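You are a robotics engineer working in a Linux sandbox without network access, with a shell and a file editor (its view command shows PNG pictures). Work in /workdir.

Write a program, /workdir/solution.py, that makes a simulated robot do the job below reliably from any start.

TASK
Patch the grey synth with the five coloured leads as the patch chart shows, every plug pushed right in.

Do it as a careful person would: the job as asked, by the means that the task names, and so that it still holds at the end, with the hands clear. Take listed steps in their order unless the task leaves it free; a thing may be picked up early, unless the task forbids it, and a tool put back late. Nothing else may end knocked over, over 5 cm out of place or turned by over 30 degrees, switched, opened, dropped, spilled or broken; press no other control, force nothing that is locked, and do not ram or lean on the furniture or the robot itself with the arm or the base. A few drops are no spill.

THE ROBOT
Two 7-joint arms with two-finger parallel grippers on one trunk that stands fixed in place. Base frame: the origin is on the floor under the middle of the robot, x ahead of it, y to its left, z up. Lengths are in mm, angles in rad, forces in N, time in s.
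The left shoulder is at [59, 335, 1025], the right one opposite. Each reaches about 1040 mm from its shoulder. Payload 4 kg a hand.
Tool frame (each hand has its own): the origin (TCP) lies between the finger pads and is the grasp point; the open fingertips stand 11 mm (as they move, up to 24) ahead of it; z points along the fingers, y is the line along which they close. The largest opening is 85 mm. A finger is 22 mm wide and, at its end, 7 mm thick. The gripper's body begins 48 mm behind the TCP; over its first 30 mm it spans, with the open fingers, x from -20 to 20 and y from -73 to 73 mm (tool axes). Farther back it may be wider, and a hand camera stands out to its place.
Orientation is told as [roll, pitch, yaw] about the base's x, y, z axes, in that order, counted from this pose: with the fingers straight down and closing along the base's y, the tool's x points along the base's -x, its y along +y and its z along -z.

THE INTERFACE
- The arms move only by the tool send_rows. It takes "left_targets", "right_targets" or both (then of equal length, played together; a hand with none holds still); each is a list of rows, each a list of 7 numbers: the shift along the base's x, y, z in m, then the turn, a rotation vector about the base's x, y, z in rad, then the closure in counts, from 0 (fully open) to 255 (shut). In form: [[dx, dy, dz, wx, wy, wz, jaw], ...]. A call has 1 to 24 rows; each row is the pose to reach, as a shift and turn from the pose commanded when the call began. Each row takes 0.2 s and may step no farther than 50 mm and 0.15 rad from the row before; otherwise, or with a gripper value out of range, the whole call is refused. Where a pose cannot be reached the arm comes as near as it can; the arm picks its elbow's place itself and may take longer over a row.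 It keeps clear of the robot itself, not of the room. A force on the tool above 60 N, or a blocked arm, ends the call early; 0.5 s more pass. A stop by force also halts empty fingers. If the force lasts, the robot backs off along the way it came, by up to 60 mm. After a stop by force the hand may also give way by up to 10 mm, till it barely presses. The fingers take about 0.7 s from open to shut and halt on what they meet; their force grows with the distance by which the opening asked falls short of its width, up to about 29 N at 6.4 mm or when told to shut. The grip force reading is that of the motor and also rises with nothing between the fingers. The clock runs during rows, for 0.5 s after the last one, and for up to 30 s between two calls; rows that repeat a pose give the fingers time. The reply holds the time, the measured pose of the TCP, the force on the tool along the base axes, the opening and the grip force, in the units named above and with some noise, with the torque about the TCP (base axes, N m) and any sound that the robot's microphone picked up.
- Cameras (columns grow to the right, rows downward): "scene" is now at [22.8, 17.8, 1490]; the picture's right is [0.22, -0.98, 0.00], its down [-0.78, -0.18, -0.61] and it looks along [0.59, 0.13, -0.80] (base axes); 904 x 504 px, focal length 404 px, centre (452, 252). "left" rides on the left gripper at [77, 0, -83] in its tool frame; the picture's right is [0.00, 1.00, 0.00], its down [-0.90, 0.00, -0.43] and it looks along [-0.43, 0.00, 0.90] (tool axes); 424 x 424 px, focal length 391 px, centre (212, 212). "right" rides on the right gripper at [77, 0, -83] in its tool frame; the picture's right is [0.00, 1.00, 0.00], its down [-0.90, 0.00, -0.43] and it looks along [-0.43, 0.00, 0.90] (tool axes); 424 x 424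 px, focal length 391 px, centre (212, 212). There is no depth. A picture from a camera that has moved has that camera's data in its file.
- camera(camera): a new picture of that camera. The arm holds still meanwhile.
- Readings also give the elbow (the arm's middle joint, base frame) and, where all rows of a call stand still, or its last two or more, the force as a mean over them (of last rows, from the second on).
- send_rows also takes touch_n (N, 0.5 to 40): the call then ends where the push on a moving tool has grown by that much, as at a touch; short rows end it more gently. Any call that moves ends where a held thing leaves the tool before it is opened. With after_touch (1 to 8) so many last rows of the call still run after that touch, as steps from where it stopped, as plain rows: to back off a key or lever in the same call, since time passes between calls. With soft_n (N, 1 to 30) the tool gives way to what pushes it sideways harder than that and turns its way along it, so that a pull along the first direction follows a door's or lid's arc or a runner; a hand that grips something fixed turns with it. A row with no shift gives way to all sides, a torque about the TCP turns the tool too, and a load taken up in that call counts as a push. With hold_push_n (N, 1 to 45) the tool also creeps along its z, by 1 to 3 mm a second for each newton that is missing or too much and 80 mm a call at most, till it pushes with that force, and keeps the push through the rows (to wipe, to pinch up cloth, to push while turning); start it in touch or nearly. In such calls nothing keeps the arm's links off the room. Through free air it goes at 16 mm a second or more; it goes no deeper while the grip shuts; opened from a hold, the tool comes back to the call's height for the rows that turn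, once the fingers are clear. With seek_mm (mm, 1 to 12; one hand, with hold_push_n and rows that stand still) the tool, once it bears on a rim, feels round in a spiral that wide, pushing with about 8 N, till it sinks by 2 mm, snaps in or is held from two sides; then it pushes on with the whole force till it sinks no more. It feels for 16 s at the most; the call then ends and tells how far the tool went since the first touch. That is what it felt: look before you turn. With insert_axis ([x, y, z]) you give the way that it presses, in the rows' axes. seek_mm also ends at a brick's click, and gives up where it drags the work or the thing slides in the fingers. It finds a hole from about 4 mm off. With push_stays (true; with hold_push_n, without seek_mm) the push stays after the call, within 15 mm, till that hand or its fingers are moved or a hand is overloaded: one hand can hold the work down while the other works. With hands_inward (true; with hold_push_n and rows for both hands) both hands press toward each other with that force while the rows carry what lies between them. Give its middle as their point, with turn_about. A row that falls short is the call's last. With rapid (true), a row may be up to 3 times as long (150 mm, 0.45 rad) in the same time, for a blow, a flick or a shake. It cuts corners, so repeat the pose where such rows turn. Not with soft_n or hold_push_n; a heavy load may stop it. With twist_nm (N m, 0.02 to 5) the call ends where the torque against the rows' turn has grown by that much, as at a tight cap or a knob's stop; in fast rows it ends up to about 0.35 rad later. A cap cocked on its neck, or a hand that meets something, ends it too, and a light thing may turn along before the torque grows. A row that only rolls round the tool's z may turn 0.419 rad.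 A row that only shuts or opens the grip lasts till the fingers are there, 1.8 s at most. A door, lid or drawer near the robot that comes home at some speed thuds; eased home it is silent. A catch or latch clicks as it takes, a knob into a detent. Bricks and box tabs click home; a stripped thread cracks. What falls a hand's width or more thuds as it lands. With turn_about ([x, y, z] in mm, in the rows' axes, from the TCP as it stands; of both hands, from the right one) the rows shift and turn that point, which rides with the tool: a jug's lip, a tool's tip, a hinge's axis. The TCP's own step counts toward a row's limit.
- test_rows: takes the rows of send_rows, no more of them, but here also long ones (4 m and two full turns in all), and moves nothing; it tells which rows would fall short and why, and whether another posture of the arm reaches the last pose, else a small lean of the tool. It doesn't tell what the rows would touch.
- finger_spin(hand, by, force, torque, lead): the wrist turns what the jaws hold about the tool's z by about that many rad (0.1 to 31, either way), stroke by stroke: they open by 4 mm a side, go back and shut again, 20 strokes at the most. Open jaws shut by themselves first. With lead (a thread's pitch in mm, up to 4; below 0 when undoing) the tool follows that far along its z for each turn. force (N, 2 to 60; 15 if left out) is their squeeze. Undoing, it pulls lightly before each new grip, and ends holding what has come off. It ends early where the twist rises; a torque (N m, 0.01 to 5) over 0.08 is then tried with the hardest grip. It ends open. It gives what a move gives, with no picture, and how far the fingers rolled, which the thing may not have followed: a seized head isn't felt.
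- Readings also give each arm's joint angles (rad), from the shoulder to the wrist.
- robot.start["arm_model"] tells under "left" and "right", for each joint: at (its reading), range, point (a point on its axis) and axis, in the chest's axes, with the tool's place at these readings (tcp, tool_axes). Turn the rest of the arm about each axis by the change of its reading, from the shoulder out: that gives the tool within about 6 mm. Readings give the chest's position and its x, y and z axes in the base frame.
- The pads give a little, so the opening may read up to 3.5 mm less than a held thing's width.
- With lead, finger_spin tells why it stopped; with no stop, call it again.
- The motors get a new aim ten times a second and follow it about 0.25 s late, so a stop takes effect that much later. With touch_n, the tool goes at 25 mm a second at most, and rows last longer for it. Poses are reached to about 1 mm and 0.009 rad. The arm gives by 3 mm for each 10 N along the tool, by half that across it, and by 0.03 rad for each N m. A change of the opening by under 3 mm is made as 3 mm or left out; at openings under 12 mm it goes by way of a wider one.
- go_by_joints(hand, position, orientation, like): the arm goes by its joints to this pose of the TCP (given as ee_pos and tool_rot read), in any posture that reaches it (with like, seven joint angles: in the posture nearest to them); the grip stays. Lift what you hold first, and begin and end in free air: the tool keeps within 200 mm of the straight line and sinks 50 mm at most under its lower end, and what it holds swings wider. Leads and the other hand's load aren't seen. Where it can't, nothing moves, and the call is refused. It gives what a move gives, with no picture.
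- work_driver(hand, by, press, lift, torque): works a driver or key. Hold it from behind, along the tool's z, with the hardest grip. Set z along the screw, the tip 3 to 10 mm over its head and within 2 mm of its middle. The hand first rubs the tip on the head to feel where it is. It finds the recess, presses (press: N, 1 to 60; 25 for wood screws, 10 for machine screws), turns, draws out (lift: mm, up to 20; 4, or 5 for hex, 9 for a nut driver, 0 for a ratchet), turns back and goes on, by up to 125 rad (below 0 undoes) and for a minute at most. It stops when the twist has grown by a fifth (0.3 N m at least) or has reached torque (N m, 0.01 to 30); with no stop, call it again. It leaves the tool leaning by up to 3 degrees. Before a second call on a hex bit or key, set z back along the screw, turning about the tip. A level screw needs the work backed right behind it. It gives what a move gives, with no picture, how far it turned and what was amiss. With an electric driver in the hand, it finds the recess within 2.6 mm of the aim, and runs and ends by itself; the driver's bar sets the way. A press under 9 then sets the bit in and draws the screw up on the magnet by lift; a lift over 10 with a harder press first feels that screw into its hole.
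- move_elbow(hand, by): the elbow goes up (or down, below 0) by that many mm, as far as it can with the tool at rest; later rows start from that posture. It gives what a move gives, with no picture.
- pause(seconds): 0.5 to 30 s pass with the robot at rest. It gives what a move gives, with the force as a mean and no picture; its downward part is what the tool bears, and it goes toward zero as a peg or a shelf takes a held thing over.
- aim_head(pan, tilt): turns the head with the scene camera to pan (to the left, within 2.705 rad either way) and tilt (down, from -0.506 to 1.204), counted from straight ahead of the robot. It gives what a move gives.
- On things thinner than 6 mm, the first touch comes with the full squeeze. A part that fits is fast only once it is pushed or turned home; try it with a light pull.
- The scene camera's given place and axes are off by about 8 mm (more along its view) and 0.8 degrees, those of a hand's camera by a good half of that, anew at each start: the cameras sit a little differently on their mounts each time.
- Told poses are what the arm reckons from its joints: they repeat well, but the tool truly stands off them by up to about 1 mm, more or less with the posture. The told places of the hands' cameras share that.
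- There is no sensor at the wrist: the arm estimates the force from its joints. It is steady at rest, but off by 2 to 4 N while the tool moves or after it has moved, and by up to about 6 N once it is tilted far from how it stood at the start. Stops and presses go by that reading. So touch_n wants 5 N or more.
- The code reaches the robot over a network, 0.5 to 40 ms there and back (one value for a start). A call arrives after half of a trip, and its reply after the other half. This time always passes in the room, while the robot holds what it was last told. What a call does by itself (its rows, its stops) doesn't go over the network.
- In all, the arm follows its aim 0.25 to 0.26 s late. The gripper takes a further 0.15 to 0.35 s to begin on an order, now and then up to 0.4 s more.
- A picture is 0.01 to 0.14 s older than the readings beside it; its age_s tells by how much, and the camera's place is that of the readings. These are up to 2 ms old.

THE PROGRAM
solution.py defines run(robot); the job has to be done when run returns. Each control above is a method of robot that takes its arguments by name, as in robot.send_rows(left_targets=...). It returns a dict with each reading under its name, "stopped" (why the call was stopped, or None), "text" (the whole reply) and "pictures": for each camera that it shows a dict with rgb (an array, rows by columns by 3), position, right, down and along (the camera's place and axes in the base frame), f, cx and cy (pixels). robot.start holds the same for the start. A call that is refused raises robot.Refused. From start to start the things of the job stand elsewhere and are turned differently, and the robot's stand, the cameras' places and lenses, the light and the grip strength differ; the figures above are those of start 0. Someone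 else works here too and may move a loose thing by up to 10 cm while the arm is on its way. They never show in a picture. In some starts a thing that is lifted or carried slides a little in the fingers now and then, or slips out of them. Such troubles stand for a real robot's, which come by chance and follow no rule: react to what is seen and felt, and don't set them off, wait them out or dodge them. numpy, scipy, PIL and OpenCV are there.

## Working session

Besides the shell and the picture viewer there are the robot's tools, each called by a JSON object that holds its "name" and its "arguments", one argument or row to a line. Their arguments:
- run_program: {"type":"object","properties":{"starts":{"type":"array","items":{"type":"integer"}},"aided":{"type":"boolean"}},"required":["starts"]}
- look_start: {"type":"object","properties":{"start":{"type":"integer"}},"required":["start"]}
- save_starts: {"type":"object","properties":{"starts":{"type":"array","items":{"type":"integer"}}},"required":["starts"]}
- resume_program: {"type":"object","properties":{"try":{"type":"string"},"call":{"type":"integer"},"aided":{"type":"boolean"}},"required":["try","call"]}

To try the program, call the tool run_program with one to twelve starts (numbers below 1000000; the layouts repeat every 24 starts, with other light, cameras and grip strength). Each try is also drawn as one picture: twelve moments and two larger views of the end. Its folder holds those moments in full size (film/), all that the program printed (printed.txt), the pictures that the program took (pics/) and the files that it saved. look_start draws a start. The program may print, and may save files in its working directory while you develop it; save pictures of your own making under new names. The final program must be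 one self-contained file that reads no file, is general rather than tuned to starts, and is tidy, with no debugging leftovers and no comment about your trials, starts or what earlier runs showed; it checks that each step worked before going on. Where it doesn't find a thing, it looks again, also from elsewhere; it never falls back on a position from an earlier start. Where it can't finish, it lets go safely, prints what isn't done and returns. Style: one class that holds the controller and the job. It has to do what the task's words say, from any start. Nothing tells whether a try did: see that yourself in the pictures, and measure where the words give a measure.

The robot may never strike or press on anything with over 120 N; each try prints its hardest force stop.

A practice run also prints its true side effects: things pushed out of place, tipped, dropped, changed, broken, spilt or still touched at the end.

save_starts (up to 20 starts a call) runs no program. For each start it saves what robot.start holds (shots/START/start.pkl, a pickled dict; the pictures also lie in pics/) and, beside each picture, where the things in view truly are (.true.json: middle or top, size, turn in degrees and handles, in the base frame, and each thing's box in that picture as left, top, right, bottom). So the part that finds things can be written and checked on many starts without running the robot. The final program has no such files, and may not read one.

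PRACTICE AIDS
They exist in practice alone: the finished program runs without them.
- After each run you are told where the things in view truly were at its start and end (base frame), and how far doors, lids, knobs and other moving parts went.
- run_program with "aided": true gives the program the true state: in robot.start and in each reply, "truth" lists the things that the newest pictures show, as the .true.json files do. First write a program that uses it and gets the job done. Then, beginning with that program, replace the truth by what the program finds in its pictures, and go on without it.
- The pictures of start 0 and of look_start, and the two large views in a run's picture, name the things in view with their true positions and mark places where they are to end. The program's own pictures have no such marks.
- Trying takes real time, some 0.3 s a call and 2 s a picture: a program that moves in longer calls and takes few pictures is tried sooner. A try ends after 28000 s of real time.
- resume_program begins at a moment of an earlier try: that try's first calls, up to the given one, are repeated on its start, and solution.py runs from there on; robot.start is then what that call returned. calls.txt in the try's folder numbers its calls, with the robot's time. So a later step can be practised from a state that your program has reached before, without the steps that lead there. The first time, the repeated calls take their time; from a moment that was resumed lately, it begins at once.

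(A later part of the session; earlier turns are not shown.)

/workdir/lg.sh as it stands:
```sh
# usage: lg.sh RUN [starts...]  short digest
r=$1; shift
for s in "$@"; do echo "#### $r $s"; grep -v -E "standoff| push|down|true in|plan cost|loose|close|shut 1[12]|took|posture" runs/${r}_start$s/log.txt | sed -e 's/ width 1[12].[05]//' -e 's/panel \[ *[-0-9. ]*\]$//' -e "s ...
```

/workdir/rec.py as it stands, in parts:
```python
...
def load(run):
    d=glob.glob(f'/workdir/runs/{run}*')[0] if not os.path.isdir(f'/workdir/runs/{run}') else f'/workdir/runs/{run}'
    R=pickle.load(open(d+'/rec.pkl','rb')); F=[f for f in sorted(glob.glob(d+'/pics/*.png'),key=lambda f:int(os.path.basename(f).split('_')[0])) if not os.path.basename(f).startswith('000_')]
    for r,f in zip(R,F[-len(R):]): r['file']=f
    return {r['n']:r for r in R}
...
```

```bash
cd /workdir && sh lg.sh 012 13
```

```text
#### 012 13
[22] panel [709.95 129.59  -0.19] [-0.49 -4.15 -1.02 -0.01  0.01 -0.01] 38 wall 482 edge 400 
[28] == red 0 (-111, 132, 33) room 35
[40] front [-0.5 -0.1] tilt 0.26 True 
[46]  probe 0 0 [ 5.   -0.27 -0.5 ] [-5.6  2.  -0.1] roll 0.0
[57] == red 9 (-57, 68, -39) room 52
[71] front [-0.8 -0.4] tilt 0.26 True 
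[75]  probe 0 0 [ 5.16  0.09 -0.45] [-2.6  0.8  0.4] roll 0.0
[88] == white 13 (40, 131, 38) room 36
[100] front [-3.3 -0.9] tilt 0.26 True 
[106]  probe 0 0 [ 4.61 -0.04 -0.42] [-3.5  0.  -0.7] roll 0.0
[118] == yellow 7 (88, 63, 0) room 27
[130] front [-0.8 -0.4] tilt 0.26 True 
[136]  probe 0 0 [ 4.63  0.16 -0.84] [-3.4  1.9  0.6] roll 0.52
[147] == white None (-50, 143, 85) room 5
[147] drag plan 0.94 pinch (16, 150, 79) 0.0 to (134, 174, 79) plug to (68, 162, 79)
[149] drag plan 0.89 pinch (12, 149, 81) 0.0 to (78, 194, 65) plug to (22, 167, 65)
[156] pinch 2.8
[169] == yellow 4 (76, 64, -59) room 28
[179] front [-0.8 -0.6] tilt 0.26 True 
[185]  probe 0 0 [ 4.94 -0.44 -0.54] [-4.3  1.   0.1] roll 0.0
[196] == blue 11 (262, -45, -10) room 34
[207] front [-0.   0.5] tilt 0.26 True 
[211]  probe 0 0 [ 4.65  0.16 -0.71] [-3.   2.3 -2.9] roll 0.52
[224] == white 6 (-7, 160, 102) room 21
[236] front [-3.8 -1.1] tilt 0.26 True 
[242]  probe 0 0 [ 5.02 -0.15 -0.57] [-1.7  0.2  0.2] roll 0.0
[254] == green 10 (-227, 67, 22) room 37
[269] front [-0.3  0.3] tilt 0.26 True 
[275]  probe 0 0 [ 4.49 -0.16  0.06] [-3.9 -0.1  1.8] roll -0.52
[288] == blue 3 (210, 80, -65) room 83
[301] front [-0.3  0.1] tilt 0.26 True 
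[307]  probe 0 0 [ 4.14  0.09 -0.75] [-4.5  1.8  2.6] roll 0.0
[318] == green 5 (-172, 112, 73) room 55
[331] front [-0.7 -0.2] tilt 0.26 True 
[337]  probe 0 0 [ 5.29 -0.16 -0.37] [-5.3 -2.2  0.3] roll 0.0
[348] inspect r0:-0.6 r9:-0.7 w13:-3.1 y7:-0.7 y4:-0.8 b11:-0.8 w6:1.8 g10:-0.5 b3:-1.0 g5:-1.3
[350] end 595.3 real 598 elbow -122 10
```

View /workdir/runs/012_start0/film.png

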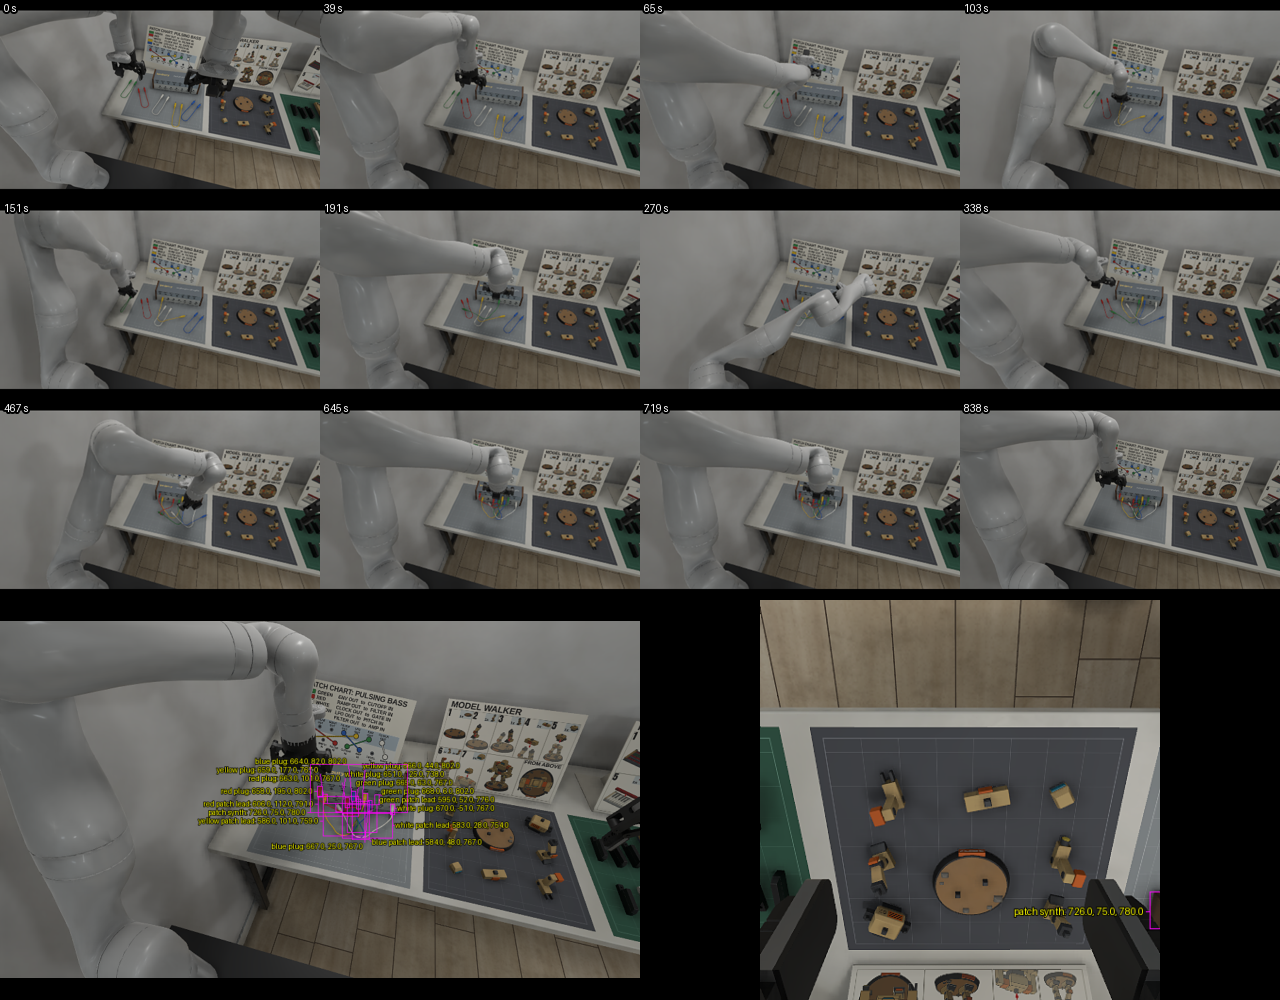

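```bash
cd /workdir && cat rec.py | head -30; python3 - <<'E'
import cv2,numpy as np
ims=[]
for n in (155,182,242,264,286,298,328,358):
    im=cv2.imread('runs/012_start0/map%03d.png'%n)[200:560,150:750].copy()
    cv2.putText(im,str(n),(5,20),0,0.7,(255,255,255),1); ims.append(im)
cv2.imwrite('v/a.png',np.vstack([np.hstack(ims[i:i+2]) for i in range(0,8,2)]))
E
```

```text
import pickle,glob,cv2,numpy as np,sys,os
from types import SimpleNamespace
def load(run):
    d=glob.glob(f'/workdir/runs/{run}*')[0] if not os.path.isdir(f'/workdir/runs/{run}') else f'/workdir/runs/{run}'
    R=pickle.load(open(d+'/rec.pkl','rb')); F=[f for f in sorted(glob.glob(d+'/pics/*.png'),key=lambda f:int(os.path.basename(f).split('_')[0])) if not os.path.basename(f).startswith('000_')]
    for r,f in zip(R,F[-len(R):]): r['file']=f
    return {r['n']:r for r in R}
def patcher(r):
    import solution
    pic=dict(r['pic'],rgb=cv2.imread(r['file'])[...,::-1])
    p=solution.Patcher(SimpleNamespace(start=r['state'],camera=lambda camera:{'pictures':{camera:pic}}))
    p.panel,p.mount,p.filled=r['panel'],r['mount'],dict(r['filled'])
    p.wall,p.edge=r.get('wall') or 480,r.get('edge') or 395
    return p,p.look(r['cam'])
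if __name__=='__main__':
    R=load(sys.argv[1])
    if len(sys.argv)==2: print(list(R)); sys.exit()
    cols,sc=int(sys.argv[2]),float(sys.argv[3]); ims=[]
    for n in map(int,sys.argv[4:]):
        n=max(k for k in R if k<=n); im=cv2.resize(cv2.imread(R[n]['file']),None,fx=sc,fy=sc,interpolation=cv2.INTER_AREA if sc<1 else cv2.INTER_CUBIC)
        im=np.clip(im*1.25,0,255).astype(np.uint8)
        cv2.putText(im,str(n),(4,14),0,0.5,(0,255,255),1); ims.append(im)
    H=max(i.shape[0] for i in ims); W=max(i.shape[1] for i in ims); m=np.zeros(((len(ims)+cols-1)//cols*H,cols*W,3),np.uint8)
    for k,i in enumerate(ims): m[k//cols*H:k//cols*H+i.shape[0],k%cols*W:k%cols*W+i.shape[1]]=i
    cv2.imwrite('/workdir/v/a.png',m)
```

View /workdir/v/a.png

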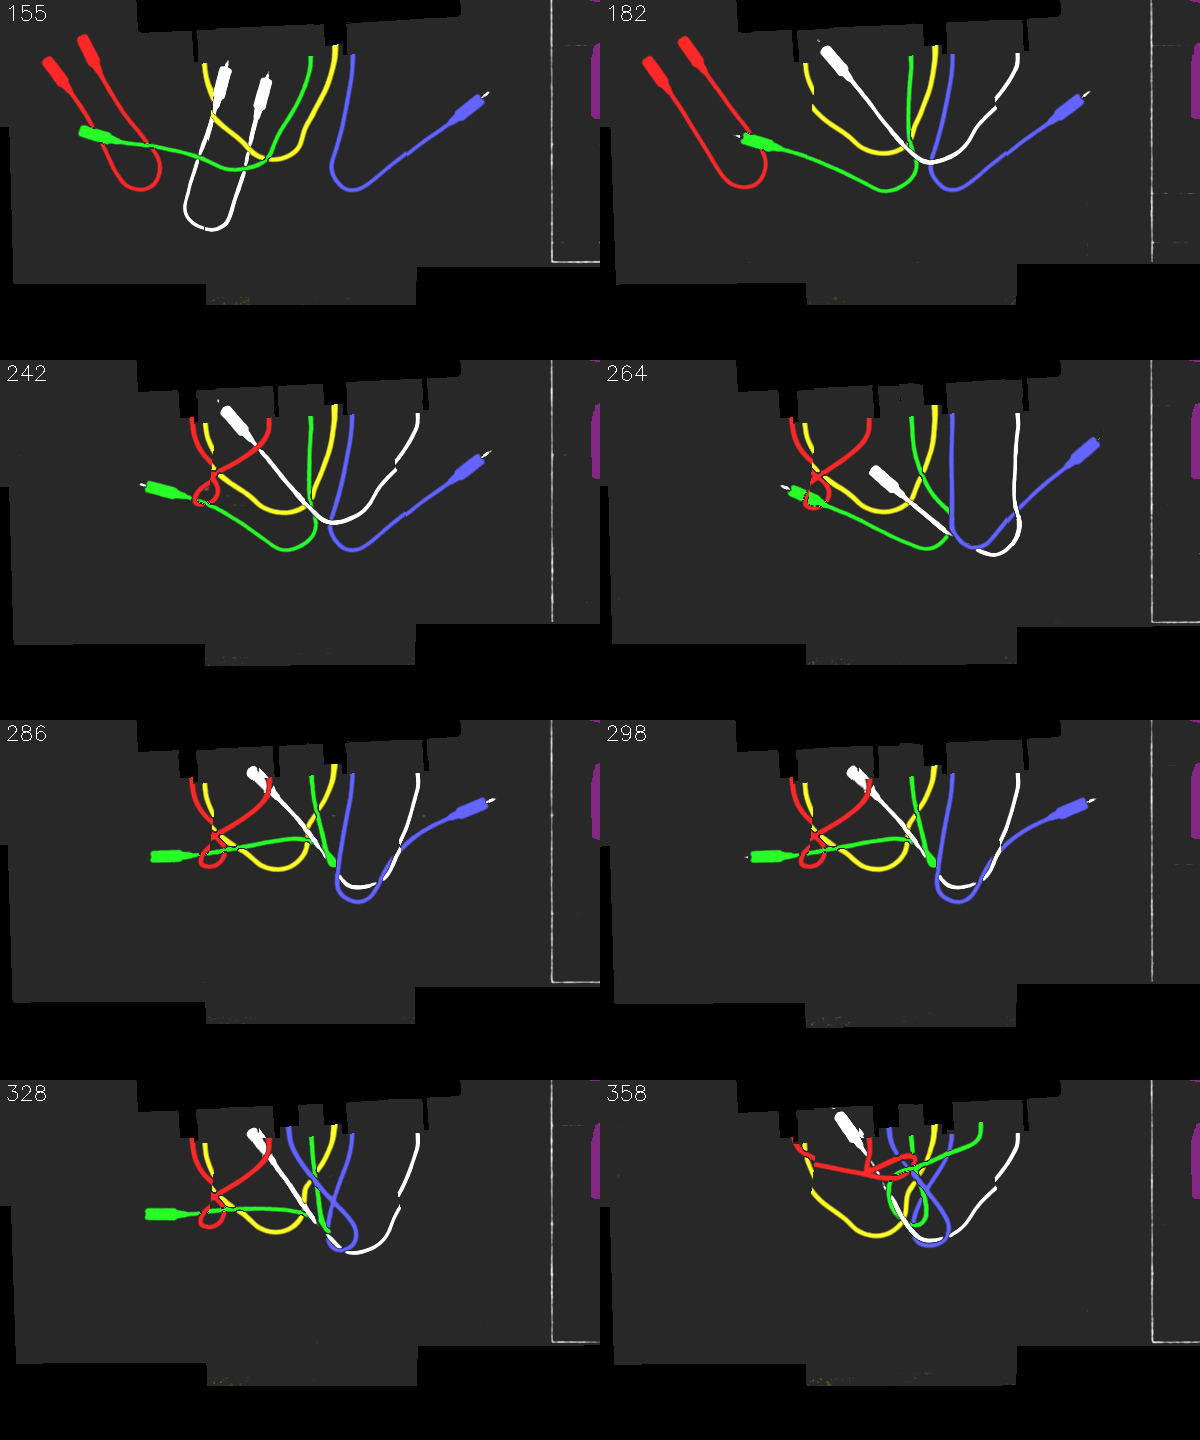

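```bash
cd /workdir; cat > trail.py <<'E'
import re,sys,glob,ast
for f in sorted(sum((glob.glob(f'runs/{r}_start*/log.txt') for r in sys.argv[1:]),[])):
    L=open(f).read().split('\n'); prev=None; act=None; seated={}
    for l in L:
        if ' loose ' in l:
            cur={}
            for c,t in re.findall(r'([RYGBW])(\([^)]*\))',l): cur.setdefault(c,[]).append(ast.literal_eval(t))
            if act and prev and len(prev.get(act[0],[]))==2 and len(cur.get(act[0],[]))==1 and act[1]!='None':
                A=act[2]; B=max(prev[act[0]],key=lambda p:(p[0]-A[0])**2+(p[1]-A[1])**2)
                j=int(act[1]); u=-123.5+38*(j%7)+19*(j//7)
                print(f.split('/')[1],act[0],'jack',j,'u',round(u),'A',A,'B',B,'->',cur[act[0]][0])
            prev=cur; act=None
        m=re.search(r'== (\w+) (\w+) (\([^)]*\))',l)
        if m: act=(m[1][0].upper(),m[2],ast.literal_eval(m[3]))
E
python3 trail.py 008 009 010 011 012; ls runs
```

```text
010_start0 Y jack 7 u -104 A (16, 116, -3) B (57, 118, -3) -> (50, 108, -66)
010_start0 G jack 10 u 10 A (-292, -30, -11) B (-334, -38, -11) -> (-209, 105, 76)
010_start0 B jack 11 u 48 A (132, 75, -32) B (168, 97, -31) -> (168, 94, -55)
010_start0 W jack 13 u 124 A (-39, 71, -19) B (-79, 57, -19) -> (-69, 35, 38)
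010_start1 W jack 13 u 124 A (23, 93, -20) B (-16, 78, -20) -> (-5, 71, 45)
010_start1 R jack 9 u -28 A (-101, 102, 0) B (-143, 102, 0) -> (-139, 94, 52)
010_start13 R jack 0 u -124 A (-111, 132, 33) B (-76, 108, 33) -> (-56, 68, -38)
010_start13 W jack 13 u 124 A (41, 132, 37) B (9, 160, 41) -> (7, 151, 77)
010_start13 Y jack 7 u -104 A (89, 63, 0) B (131, 62, 1) -> (77, 67, -55)
010_start13 G jack 10 u 10 A (-173, 100, 56) B (-215, 121, 52) -> (-168, 128, 80)
010_start8 R jack 9 u -28 A (-72, 137, 18) B (-113, 145, 15) -> (-122, 133, 71)
010_start8 B jack 11 u 48 A (163, 50, -7) B (199, 72, -3) -> (192, 67, -48)
011_start0 Y jack 7 u -104 A (15, 116, -3) B (57, 117, -3) -> (50, 108, -66)
011_start0 G jack 10 u 10 A (-292, -30, -11) B (-334, -38, -11) -> (-206, 104, 75)
011_start0 B jack 11 u 48 A (132, 75, -32) B (168, 97, -31) -> (168, 95, -55)
011_start0 W jack 13 u 124 A (-39, 70, -18) B (-79, 56, -16) -> (-70, 34, 38)
011_start0 R jack 0 u -124 A (-228, 55, 40) B (-183, 46, 48) -> (-179, 34, 33)
011_start13 R jack 0 u -124 A (-111, 132, 32) B (-76, 109, 33) -> (-56, 67, -38)
011_start13 W jack 13 u 124 A (40, 132, 38) B (8, 159, 42) -> (7, 151, 78)
011_start13 Y jack 7 u -104 A (89, 64, 0) B (130, 62, 2) -> (78, 67, -55)
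011_start13 G jack 10 u 10 A (-226, 67, 22) B (-265, 84, 23) -> (-165, 112, 74)
012_start0 Y jack 7 u -104 A (16, 116, -3) B (58, 117, -3) -> (50, 109, -65)
012_start0 G jack 10 u 10 A (-292, -29, -11) B (-334, -38, -11) -> (-212, 104, 72)
012_start0 B jack 11 u 48 A (132, 75, -31) B (167, 97, -31) -> (168, 95, -55)
012_start0 W jack 13 u 124 A (-39, 69, -18) B (-80, 56, -17) -> (-69, 35, 38)
012_start0 R jack 0 u -124 A (-212, 19, 32) B (-248, 37, 33) -> (-250, 29, 50)
012_start13 R jack 0 u -124 A (-111, 132, 33) B (-76, 108, 33) -> (-57, 68, -39)
012_start13 W jack 13 u 124 A (40, 131, 38) B (8, 159, 41) -> (6, 151, 77)
012_start13 Y jack 7 u -104 A (88, 63, 0) B (130, 62, 2) -> (77, 67, -56)
012_start13 B jack 11 u 48 A (262, -45, -10) B (304, -39, -10) -> (230, 81, -63)
012_start13 G jack 10 u 10 A (-227, 67, 22) B (-265, 84, 23) -> (-172, 112, 73)
003_start0
004_start0
005_start0
006_start1
006_start12
007_start10
007_start12
007_start13
007_start15
007_start16
007_start21
007_start23
007_start8
008_start0
009_start0
010_start0
010_start1
010_start13
010_start8
011_start0
011_start13
012_start0
012_start13
```

```bash
cd /workdir && cat lay.py | head -40; python3 - <<'E'
import json,glob,numpy as np
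for s in range(24):
    T={}
    for f in glob.glob(f'shots/{s}/**/*.true.json',recursive=True):
        d=json.load(open(f)); 
        for t in (d if isinstance(d,list) else d.get('things',d)):
            T[(t['name'],tuple(np.round(t.get('centre',[0,0,0]))))]=t
    syn=[t for k,t in T.items() if k[0]=='patch synth']
    if not syn: print(s,'no synth'); continue
    c=np.array(syn[0]['centre'][:2]); yaw=np.radians(syn[0]['yaw']+90); f=np.array([np.cos(yaw),np.sin(yaw)]); r=np.array([f[1],-f[0]]); p=c-49.5*f
    out=[]
    for k,t in T.items():
        if k[0].endswith('plug'):
            q=np.array(t['centre'][:2])-p; out.append((round(q@r),round(-q@f),k[0][0].upper(),round(t['yaw']+90-np.degrees(yaw))))
    print(s,p.round(),round(np.degrees(yaw)),' '.join(f'{c}({u},{d},{a})' for u,d,c,a in sorted(out)))
E
```

```text
import pickle,json,glob,numpy as np,cv2
exec(open('syn.py').read())
for s in range(24):
    st=pickle.load(open(f'shots/{s}/start.pkl','rb'))
    T={}
    for f in glob.glob(f'shots/{s}/pics/*.true.json'):
        for t in json.load(open(f))['things']: T[(t['name'],tuple(t['centre']))]=t
    sy=[t for t in T.values() if t['name']=='patch synth']
    if sy:
        sy=sy[0]; yaw=np.radians((sy['yaw']+180)%180-90); n=np.array([np.cos(yaw),np.sin(yaw)]); O=np.array(sy['centre'][:2])-48*n
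    else:
        c={k:np.array(v) for k,v in st['pictures']['scene'].items()}; O,yaw,_=find_synth(c); O=O[:2]; n=np.array([np.cos(yaw),np.sin(yaw)])
    u=np.array([n[1],-n[0]])
    o=f"{s:2d} O{O.round().astype(int)} {np.degrees(yaw):3.0f} L{np.round(st['left_ee_pos']).astype(int)} "
    for c in ('green','red','white','yellow','blue'):
        P=[t for t in T.values() if t['name']==c+' plug']
        if P:
            m=np.mean([p['centre'][:2] for p in P],0)-O
            o+=f" {c[0].upper()}({m@u:4.0f},{-m@n:4.0f},{((P[0]['yaw']+90-np.degrees(yaw))+90)%180-90:3.0f})"
    print(o)
0 [677.  72.] 3 G(-334,-39,-12) G(-292,-31,-12) R(-252,34,24) R(-213,17,24) W(-80,56,-18) W(-40,70,-18) Y(14,115,-3) Y(56,118,-3) B(131,75,-32) B(167,96,-32)
1 no synth
2 no synth
3 no synth
4 no synth
5 no synth
6 no synth
7 no synth
8 no synth
9 no synth
10 no synth
11 no synth
12 no synth
13 no synth
14 no synth
15 no synth
16 [610. 144.] 1 G(-230,-61,-20) G(-190,-46,-20) R(-102,55,-30) R(-66,76,-30) W(7,80,-4) W(49,81,-4) Y(201,-14,31) B(221,82,33) Y(238,-36,31) B(256,60,32)
17 no synth
18 no synth
19 [601. 104.] -2 G(-250,4,-28) G(-213,24,-28) R(-136,83,-19) R(-97,97,-19) W(-19,65,14) W(22,56,14) Y(66,56,9) Y(107,50,9) B(228,-69,-12) B(269,-60,-12)
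20 no synth
21 no synth
22 no synth
23 no synth
```

```bash
cd /workdir && python3 lay.py; for r in 007_start10 007_start12 007_start15 007_start21 007_start23; do ls runs/$r | head -5; done
```

```text
 0 O[678  72]   3 L[ 472  269 1031]  G(-313, -33,-12) R(-232,  27, 24) W( -60,  65,-18) Y(  35, 118, -3) B( 149,  87,-32)
 1 O[674  94] -10 L[ 470  273 1075]  G(-282,  31, 16) R(-127, 100,  2) W(  -2,  81,-20) Y(  80,  81, 14) B( 217,  61,  6)
 2 O[686  40]  15 L[ 468  344 1018]  G(-245, -83,-10) R(-190,  88,-26) W(-101,  86,-30) Y( -15, 113,-36) B( 101, 121, -4)
 3 O[626 115]  -8 L[ 450  304 1114]  G(-177, 139, 34) R( -80,  91, 12) W(  -9,  77,  8) Y(  79,  89, 10) B( 166,  75, 16)
 4 O[672 133]  -7 L[ 458  293 1068]  G(-138, 152, 12) R( -54, 180, -0) W(  26, 170, -6) Y( 220, -15, 24) B( 241,  96,  8)
 5 O[758 148]  -8 L[ 448  380 1046]  G(-153, 219,  0) R( -42, 141, 12) W(  60, 150,-10) Y( 152, 145,  4) B( 275,  44, 14)
 6 O[598 136]  -7 L[ 462  424 1104]  G(-282,  38,-25) R(-142,  70,-14) W( -14,  50, 21) Y(  78,  58, 18) B( 220, -76,  2)
 7 O[646 127]  -6 L[ 480  403 1116]  G(-243, -20, 16) R( -95,  67, -6) W(  27,  54,-10) Y( 115,  89, -4) B( 226, -55, 34)
 8 O[704 149] -14 L[ 495  369 1021]  G(-212,  78,-12) R( -94, 145, 16) W(   4, 155,  8) Y(  74,  92, 32) B( 181,  63, -6)
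 9 O[668  95] -14 L[ 446  311 1114]  G(-174, 164, 31) R( -92, 149, 30) W(  10, 109,  2) Y(  97,  82,  2) B( 216,  52,  9)
10 O[642 165]  18 L[ 401  503 1121]  G(-295,-112, 14) R(-176,  76,-14) W( -90,  75,-28) Y(  -2, 132, -8) B( 189,  60,-36)
11 O[602 168] -11 L[ 448  432 1047]  G(-210, 144, -9) R(-265,  -1, -8) W( -40,  90, 12) Y(  69,  93, 12) B( 180,  16, 32)
12 O[646 254]  -7 L[ 381  498 1121]  G(-217,  18, 14) R(-120, 106,  8) W( -54,  50,  2) Y(  50,  43,  0) B( 229,  27, -2)
13 O[692 134] -18 L[ 457  294 1087]  G(-236,  87, 30) R( -79, 112, 40) W(  40, 123, 50) Y( 114,  30,  8) B( 274, -93, -2)
14 O[658 106]  -0 L[ 506  415 1034]  G(-213,  -4, -2) R(-108,  96,-14) W(   3,  96,  2) Y(  88,  42, -8) B( 145, 118,  8)
15 O[704 155]  -2 L[ 490  392 1064]  G(-144, 184, 12) R( -83,  74,-14) W(  24,  93,-30) Y( 135, 124,-22) B( 222,  -7,-24)
16 O[611 144]   1 L[ 487  352 1055]  G(-210, -52,-20) R( -84,  67,-30) W(  28,  82, -4) Y( 220, -24, 31) B( 238,  73, 33)
17 O[722 202]  -7 L[ 406  455 1114]  G(-230, 160, -2) R(-110, 176,-26) W(  -2, 172, 32) Y(  76, 108,-14) B( 170,  81, 26)
18 O[652 160]  11 L[ 412  473 1121]  G(-281,-105,-25) R(-162,  68,-19) W( -84,  90,-11) Y(  23, 110, -6) B( 185,  64,-13)
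19 O[602 104]  -2 L[ 483  320 1033]  G(-231,  16,-28) R(-117,  92,-19) W(   1,  62, 14) Y(  86,  55,  9) B( 249, -63,-12)
20 O[738 168]   4 L[ 490  405 1065]  G(-192, 124,-22) R( -70,  88, 14) W(  18,  96,-35) Y( 114, 206, 34) B( 197,  98, 12)
21 O[700 193] -22 L[ 485  397 1092]  G( -85, 183,  8) R(  -7, 156, 24) W(  77,  95, 36) Y( 144,  49, 28) B( 225,  26,  2)
22 O[710  87]  -4 L[ 467  279 1070]  G(-292,  60,-18) R(-212,  42, 10) W( -51,  63, 10) Y(  59, 142,-26) B( 165, 165,-30)
23 O[702 275] -17 L[ 451  436 1114]  G(-102, 190, -7) R( -19, 143, -7) W(  64, 137, 34) Y( 175,  75,  5) B( 267,  82, 16)
calls.txt
film
film.png
pics
printed.txt
calls.txt
film
film.png
pics
printed.txt
calls.txt
film
film.png
pics
printed.txt
calls.txt
film
film.png
pics
printed.txt
calls.txt
film
film.png
pics
printed.txt
```

```bash
cd /workdir && cat t_plan.py ed.py; python3 rec.py 012_start0
```

```text
import numpy as np,cv2,rec,sys,time
import solution; from solution import *
GOOD={'red':(0,9),'yellow':(4,7),'green':(5,10),'blue':(3,11),'white':(6,13)}
def build(R,ns):
    p,_=rec.patcher(R[ns[-1]]); V=[rec.patcher(R[n])[1] for n in ns]
    p.__class__=solution._Dbg; p.robot=SimpleNamespace(n=999,log=sys.stdout); p.patch=GOOD
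    it=iter(V[:3]); p.look_from=lambda *a: V[:3]
    t=time.time(); print('synth ok',p.survey(*SURVEYS[0]),round(time.time()-t,1))
    for v in V[3:]: p.draw_map(v,0.3)
    return p
if __name__=='__main__':
    R=rec.load(sys.argv[1]); p=build(R,[int(a) for a in sys.argv[2:]])
    t=time.time(); plug,jack=p.next_step(); print(plug.colour,jack,p.uv(plug.pose),p.room_at(plug),round(time.time()-t,1))
    for c in COLOURS:
        for g in p.loose_plugs(c):
            r=p.room_at(g); print(c,p.uv(g.pose),round(g.score,2),round(r),(None if p.grasp_for(g.pose) is None else p.grasp_for(g.pose)[5]))
            if r<ROOM or p.grasp_for(g.pose) is None: t=time.time(); p.plan_drag(g); print(round(time.time()-t,1))
def edit(f,*pairs):
    s=open('/workdir/src/'+f).read()
    for a,b in pairs:
        if isinstance(a,tuple):
            i=s.index(a[0]); j=s.index(a[1],i) if a[1] else len(s); s=s[:i]+b+s[j:]
        else:
            assert s.count(a)==1,(f,a,s.count(a)); s=s.replace(a,b)
    open('/workdir/src/'+f,'w').write(s)
[6, 8, 12, 16, 20, 24, 28, 30, 32, 34, 36, 46, 59, 61, 63, 67, 79, 93, 95, 97, 99, 108, 120, 122, 124, 126, 136, 151, 153, 155, 157, 166, 178, 180, 182, 184, 193, 206, 208, 210, 212, 224, 238, 240, 242, 244, 260, 262, 264, 266, 282, 284, 286, 288, 290, 292, 294, 296, 298, 300, 311, 324, 326, 328, 330, 341, 354, 356, 358, 360, 362, 364, 366, 368, 370, 372, 374, 376, 378, 380, 382, 384, 386, 388, 390, 392, 394, 396, 398, 400, 402, 404, 406, 408, 410, 412, 414, 416, 418, 420, 422, 424, 426, 428, 430, 432, 434, 436, 438, 440, 442, 444, 446, 448, 450, 452, 454, 456, 458, 460, 462, 464, 466, 468, 470, 472, 474, 476, 478, 480, 482, 484, 486, 488, 490, 492, 494, 496, 498, 500, 502, 504, 506, 508, 510, 512, 514, 516, 518, 520, 522, 524, 526, 528, 530, 532, 534, 536,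 538, 540, 542, 544]
```

```bash
cd /workdir && python3 rec.py 012_start0 3 1.0 180 284 356 182 286 358
```

```text
(no output)
```

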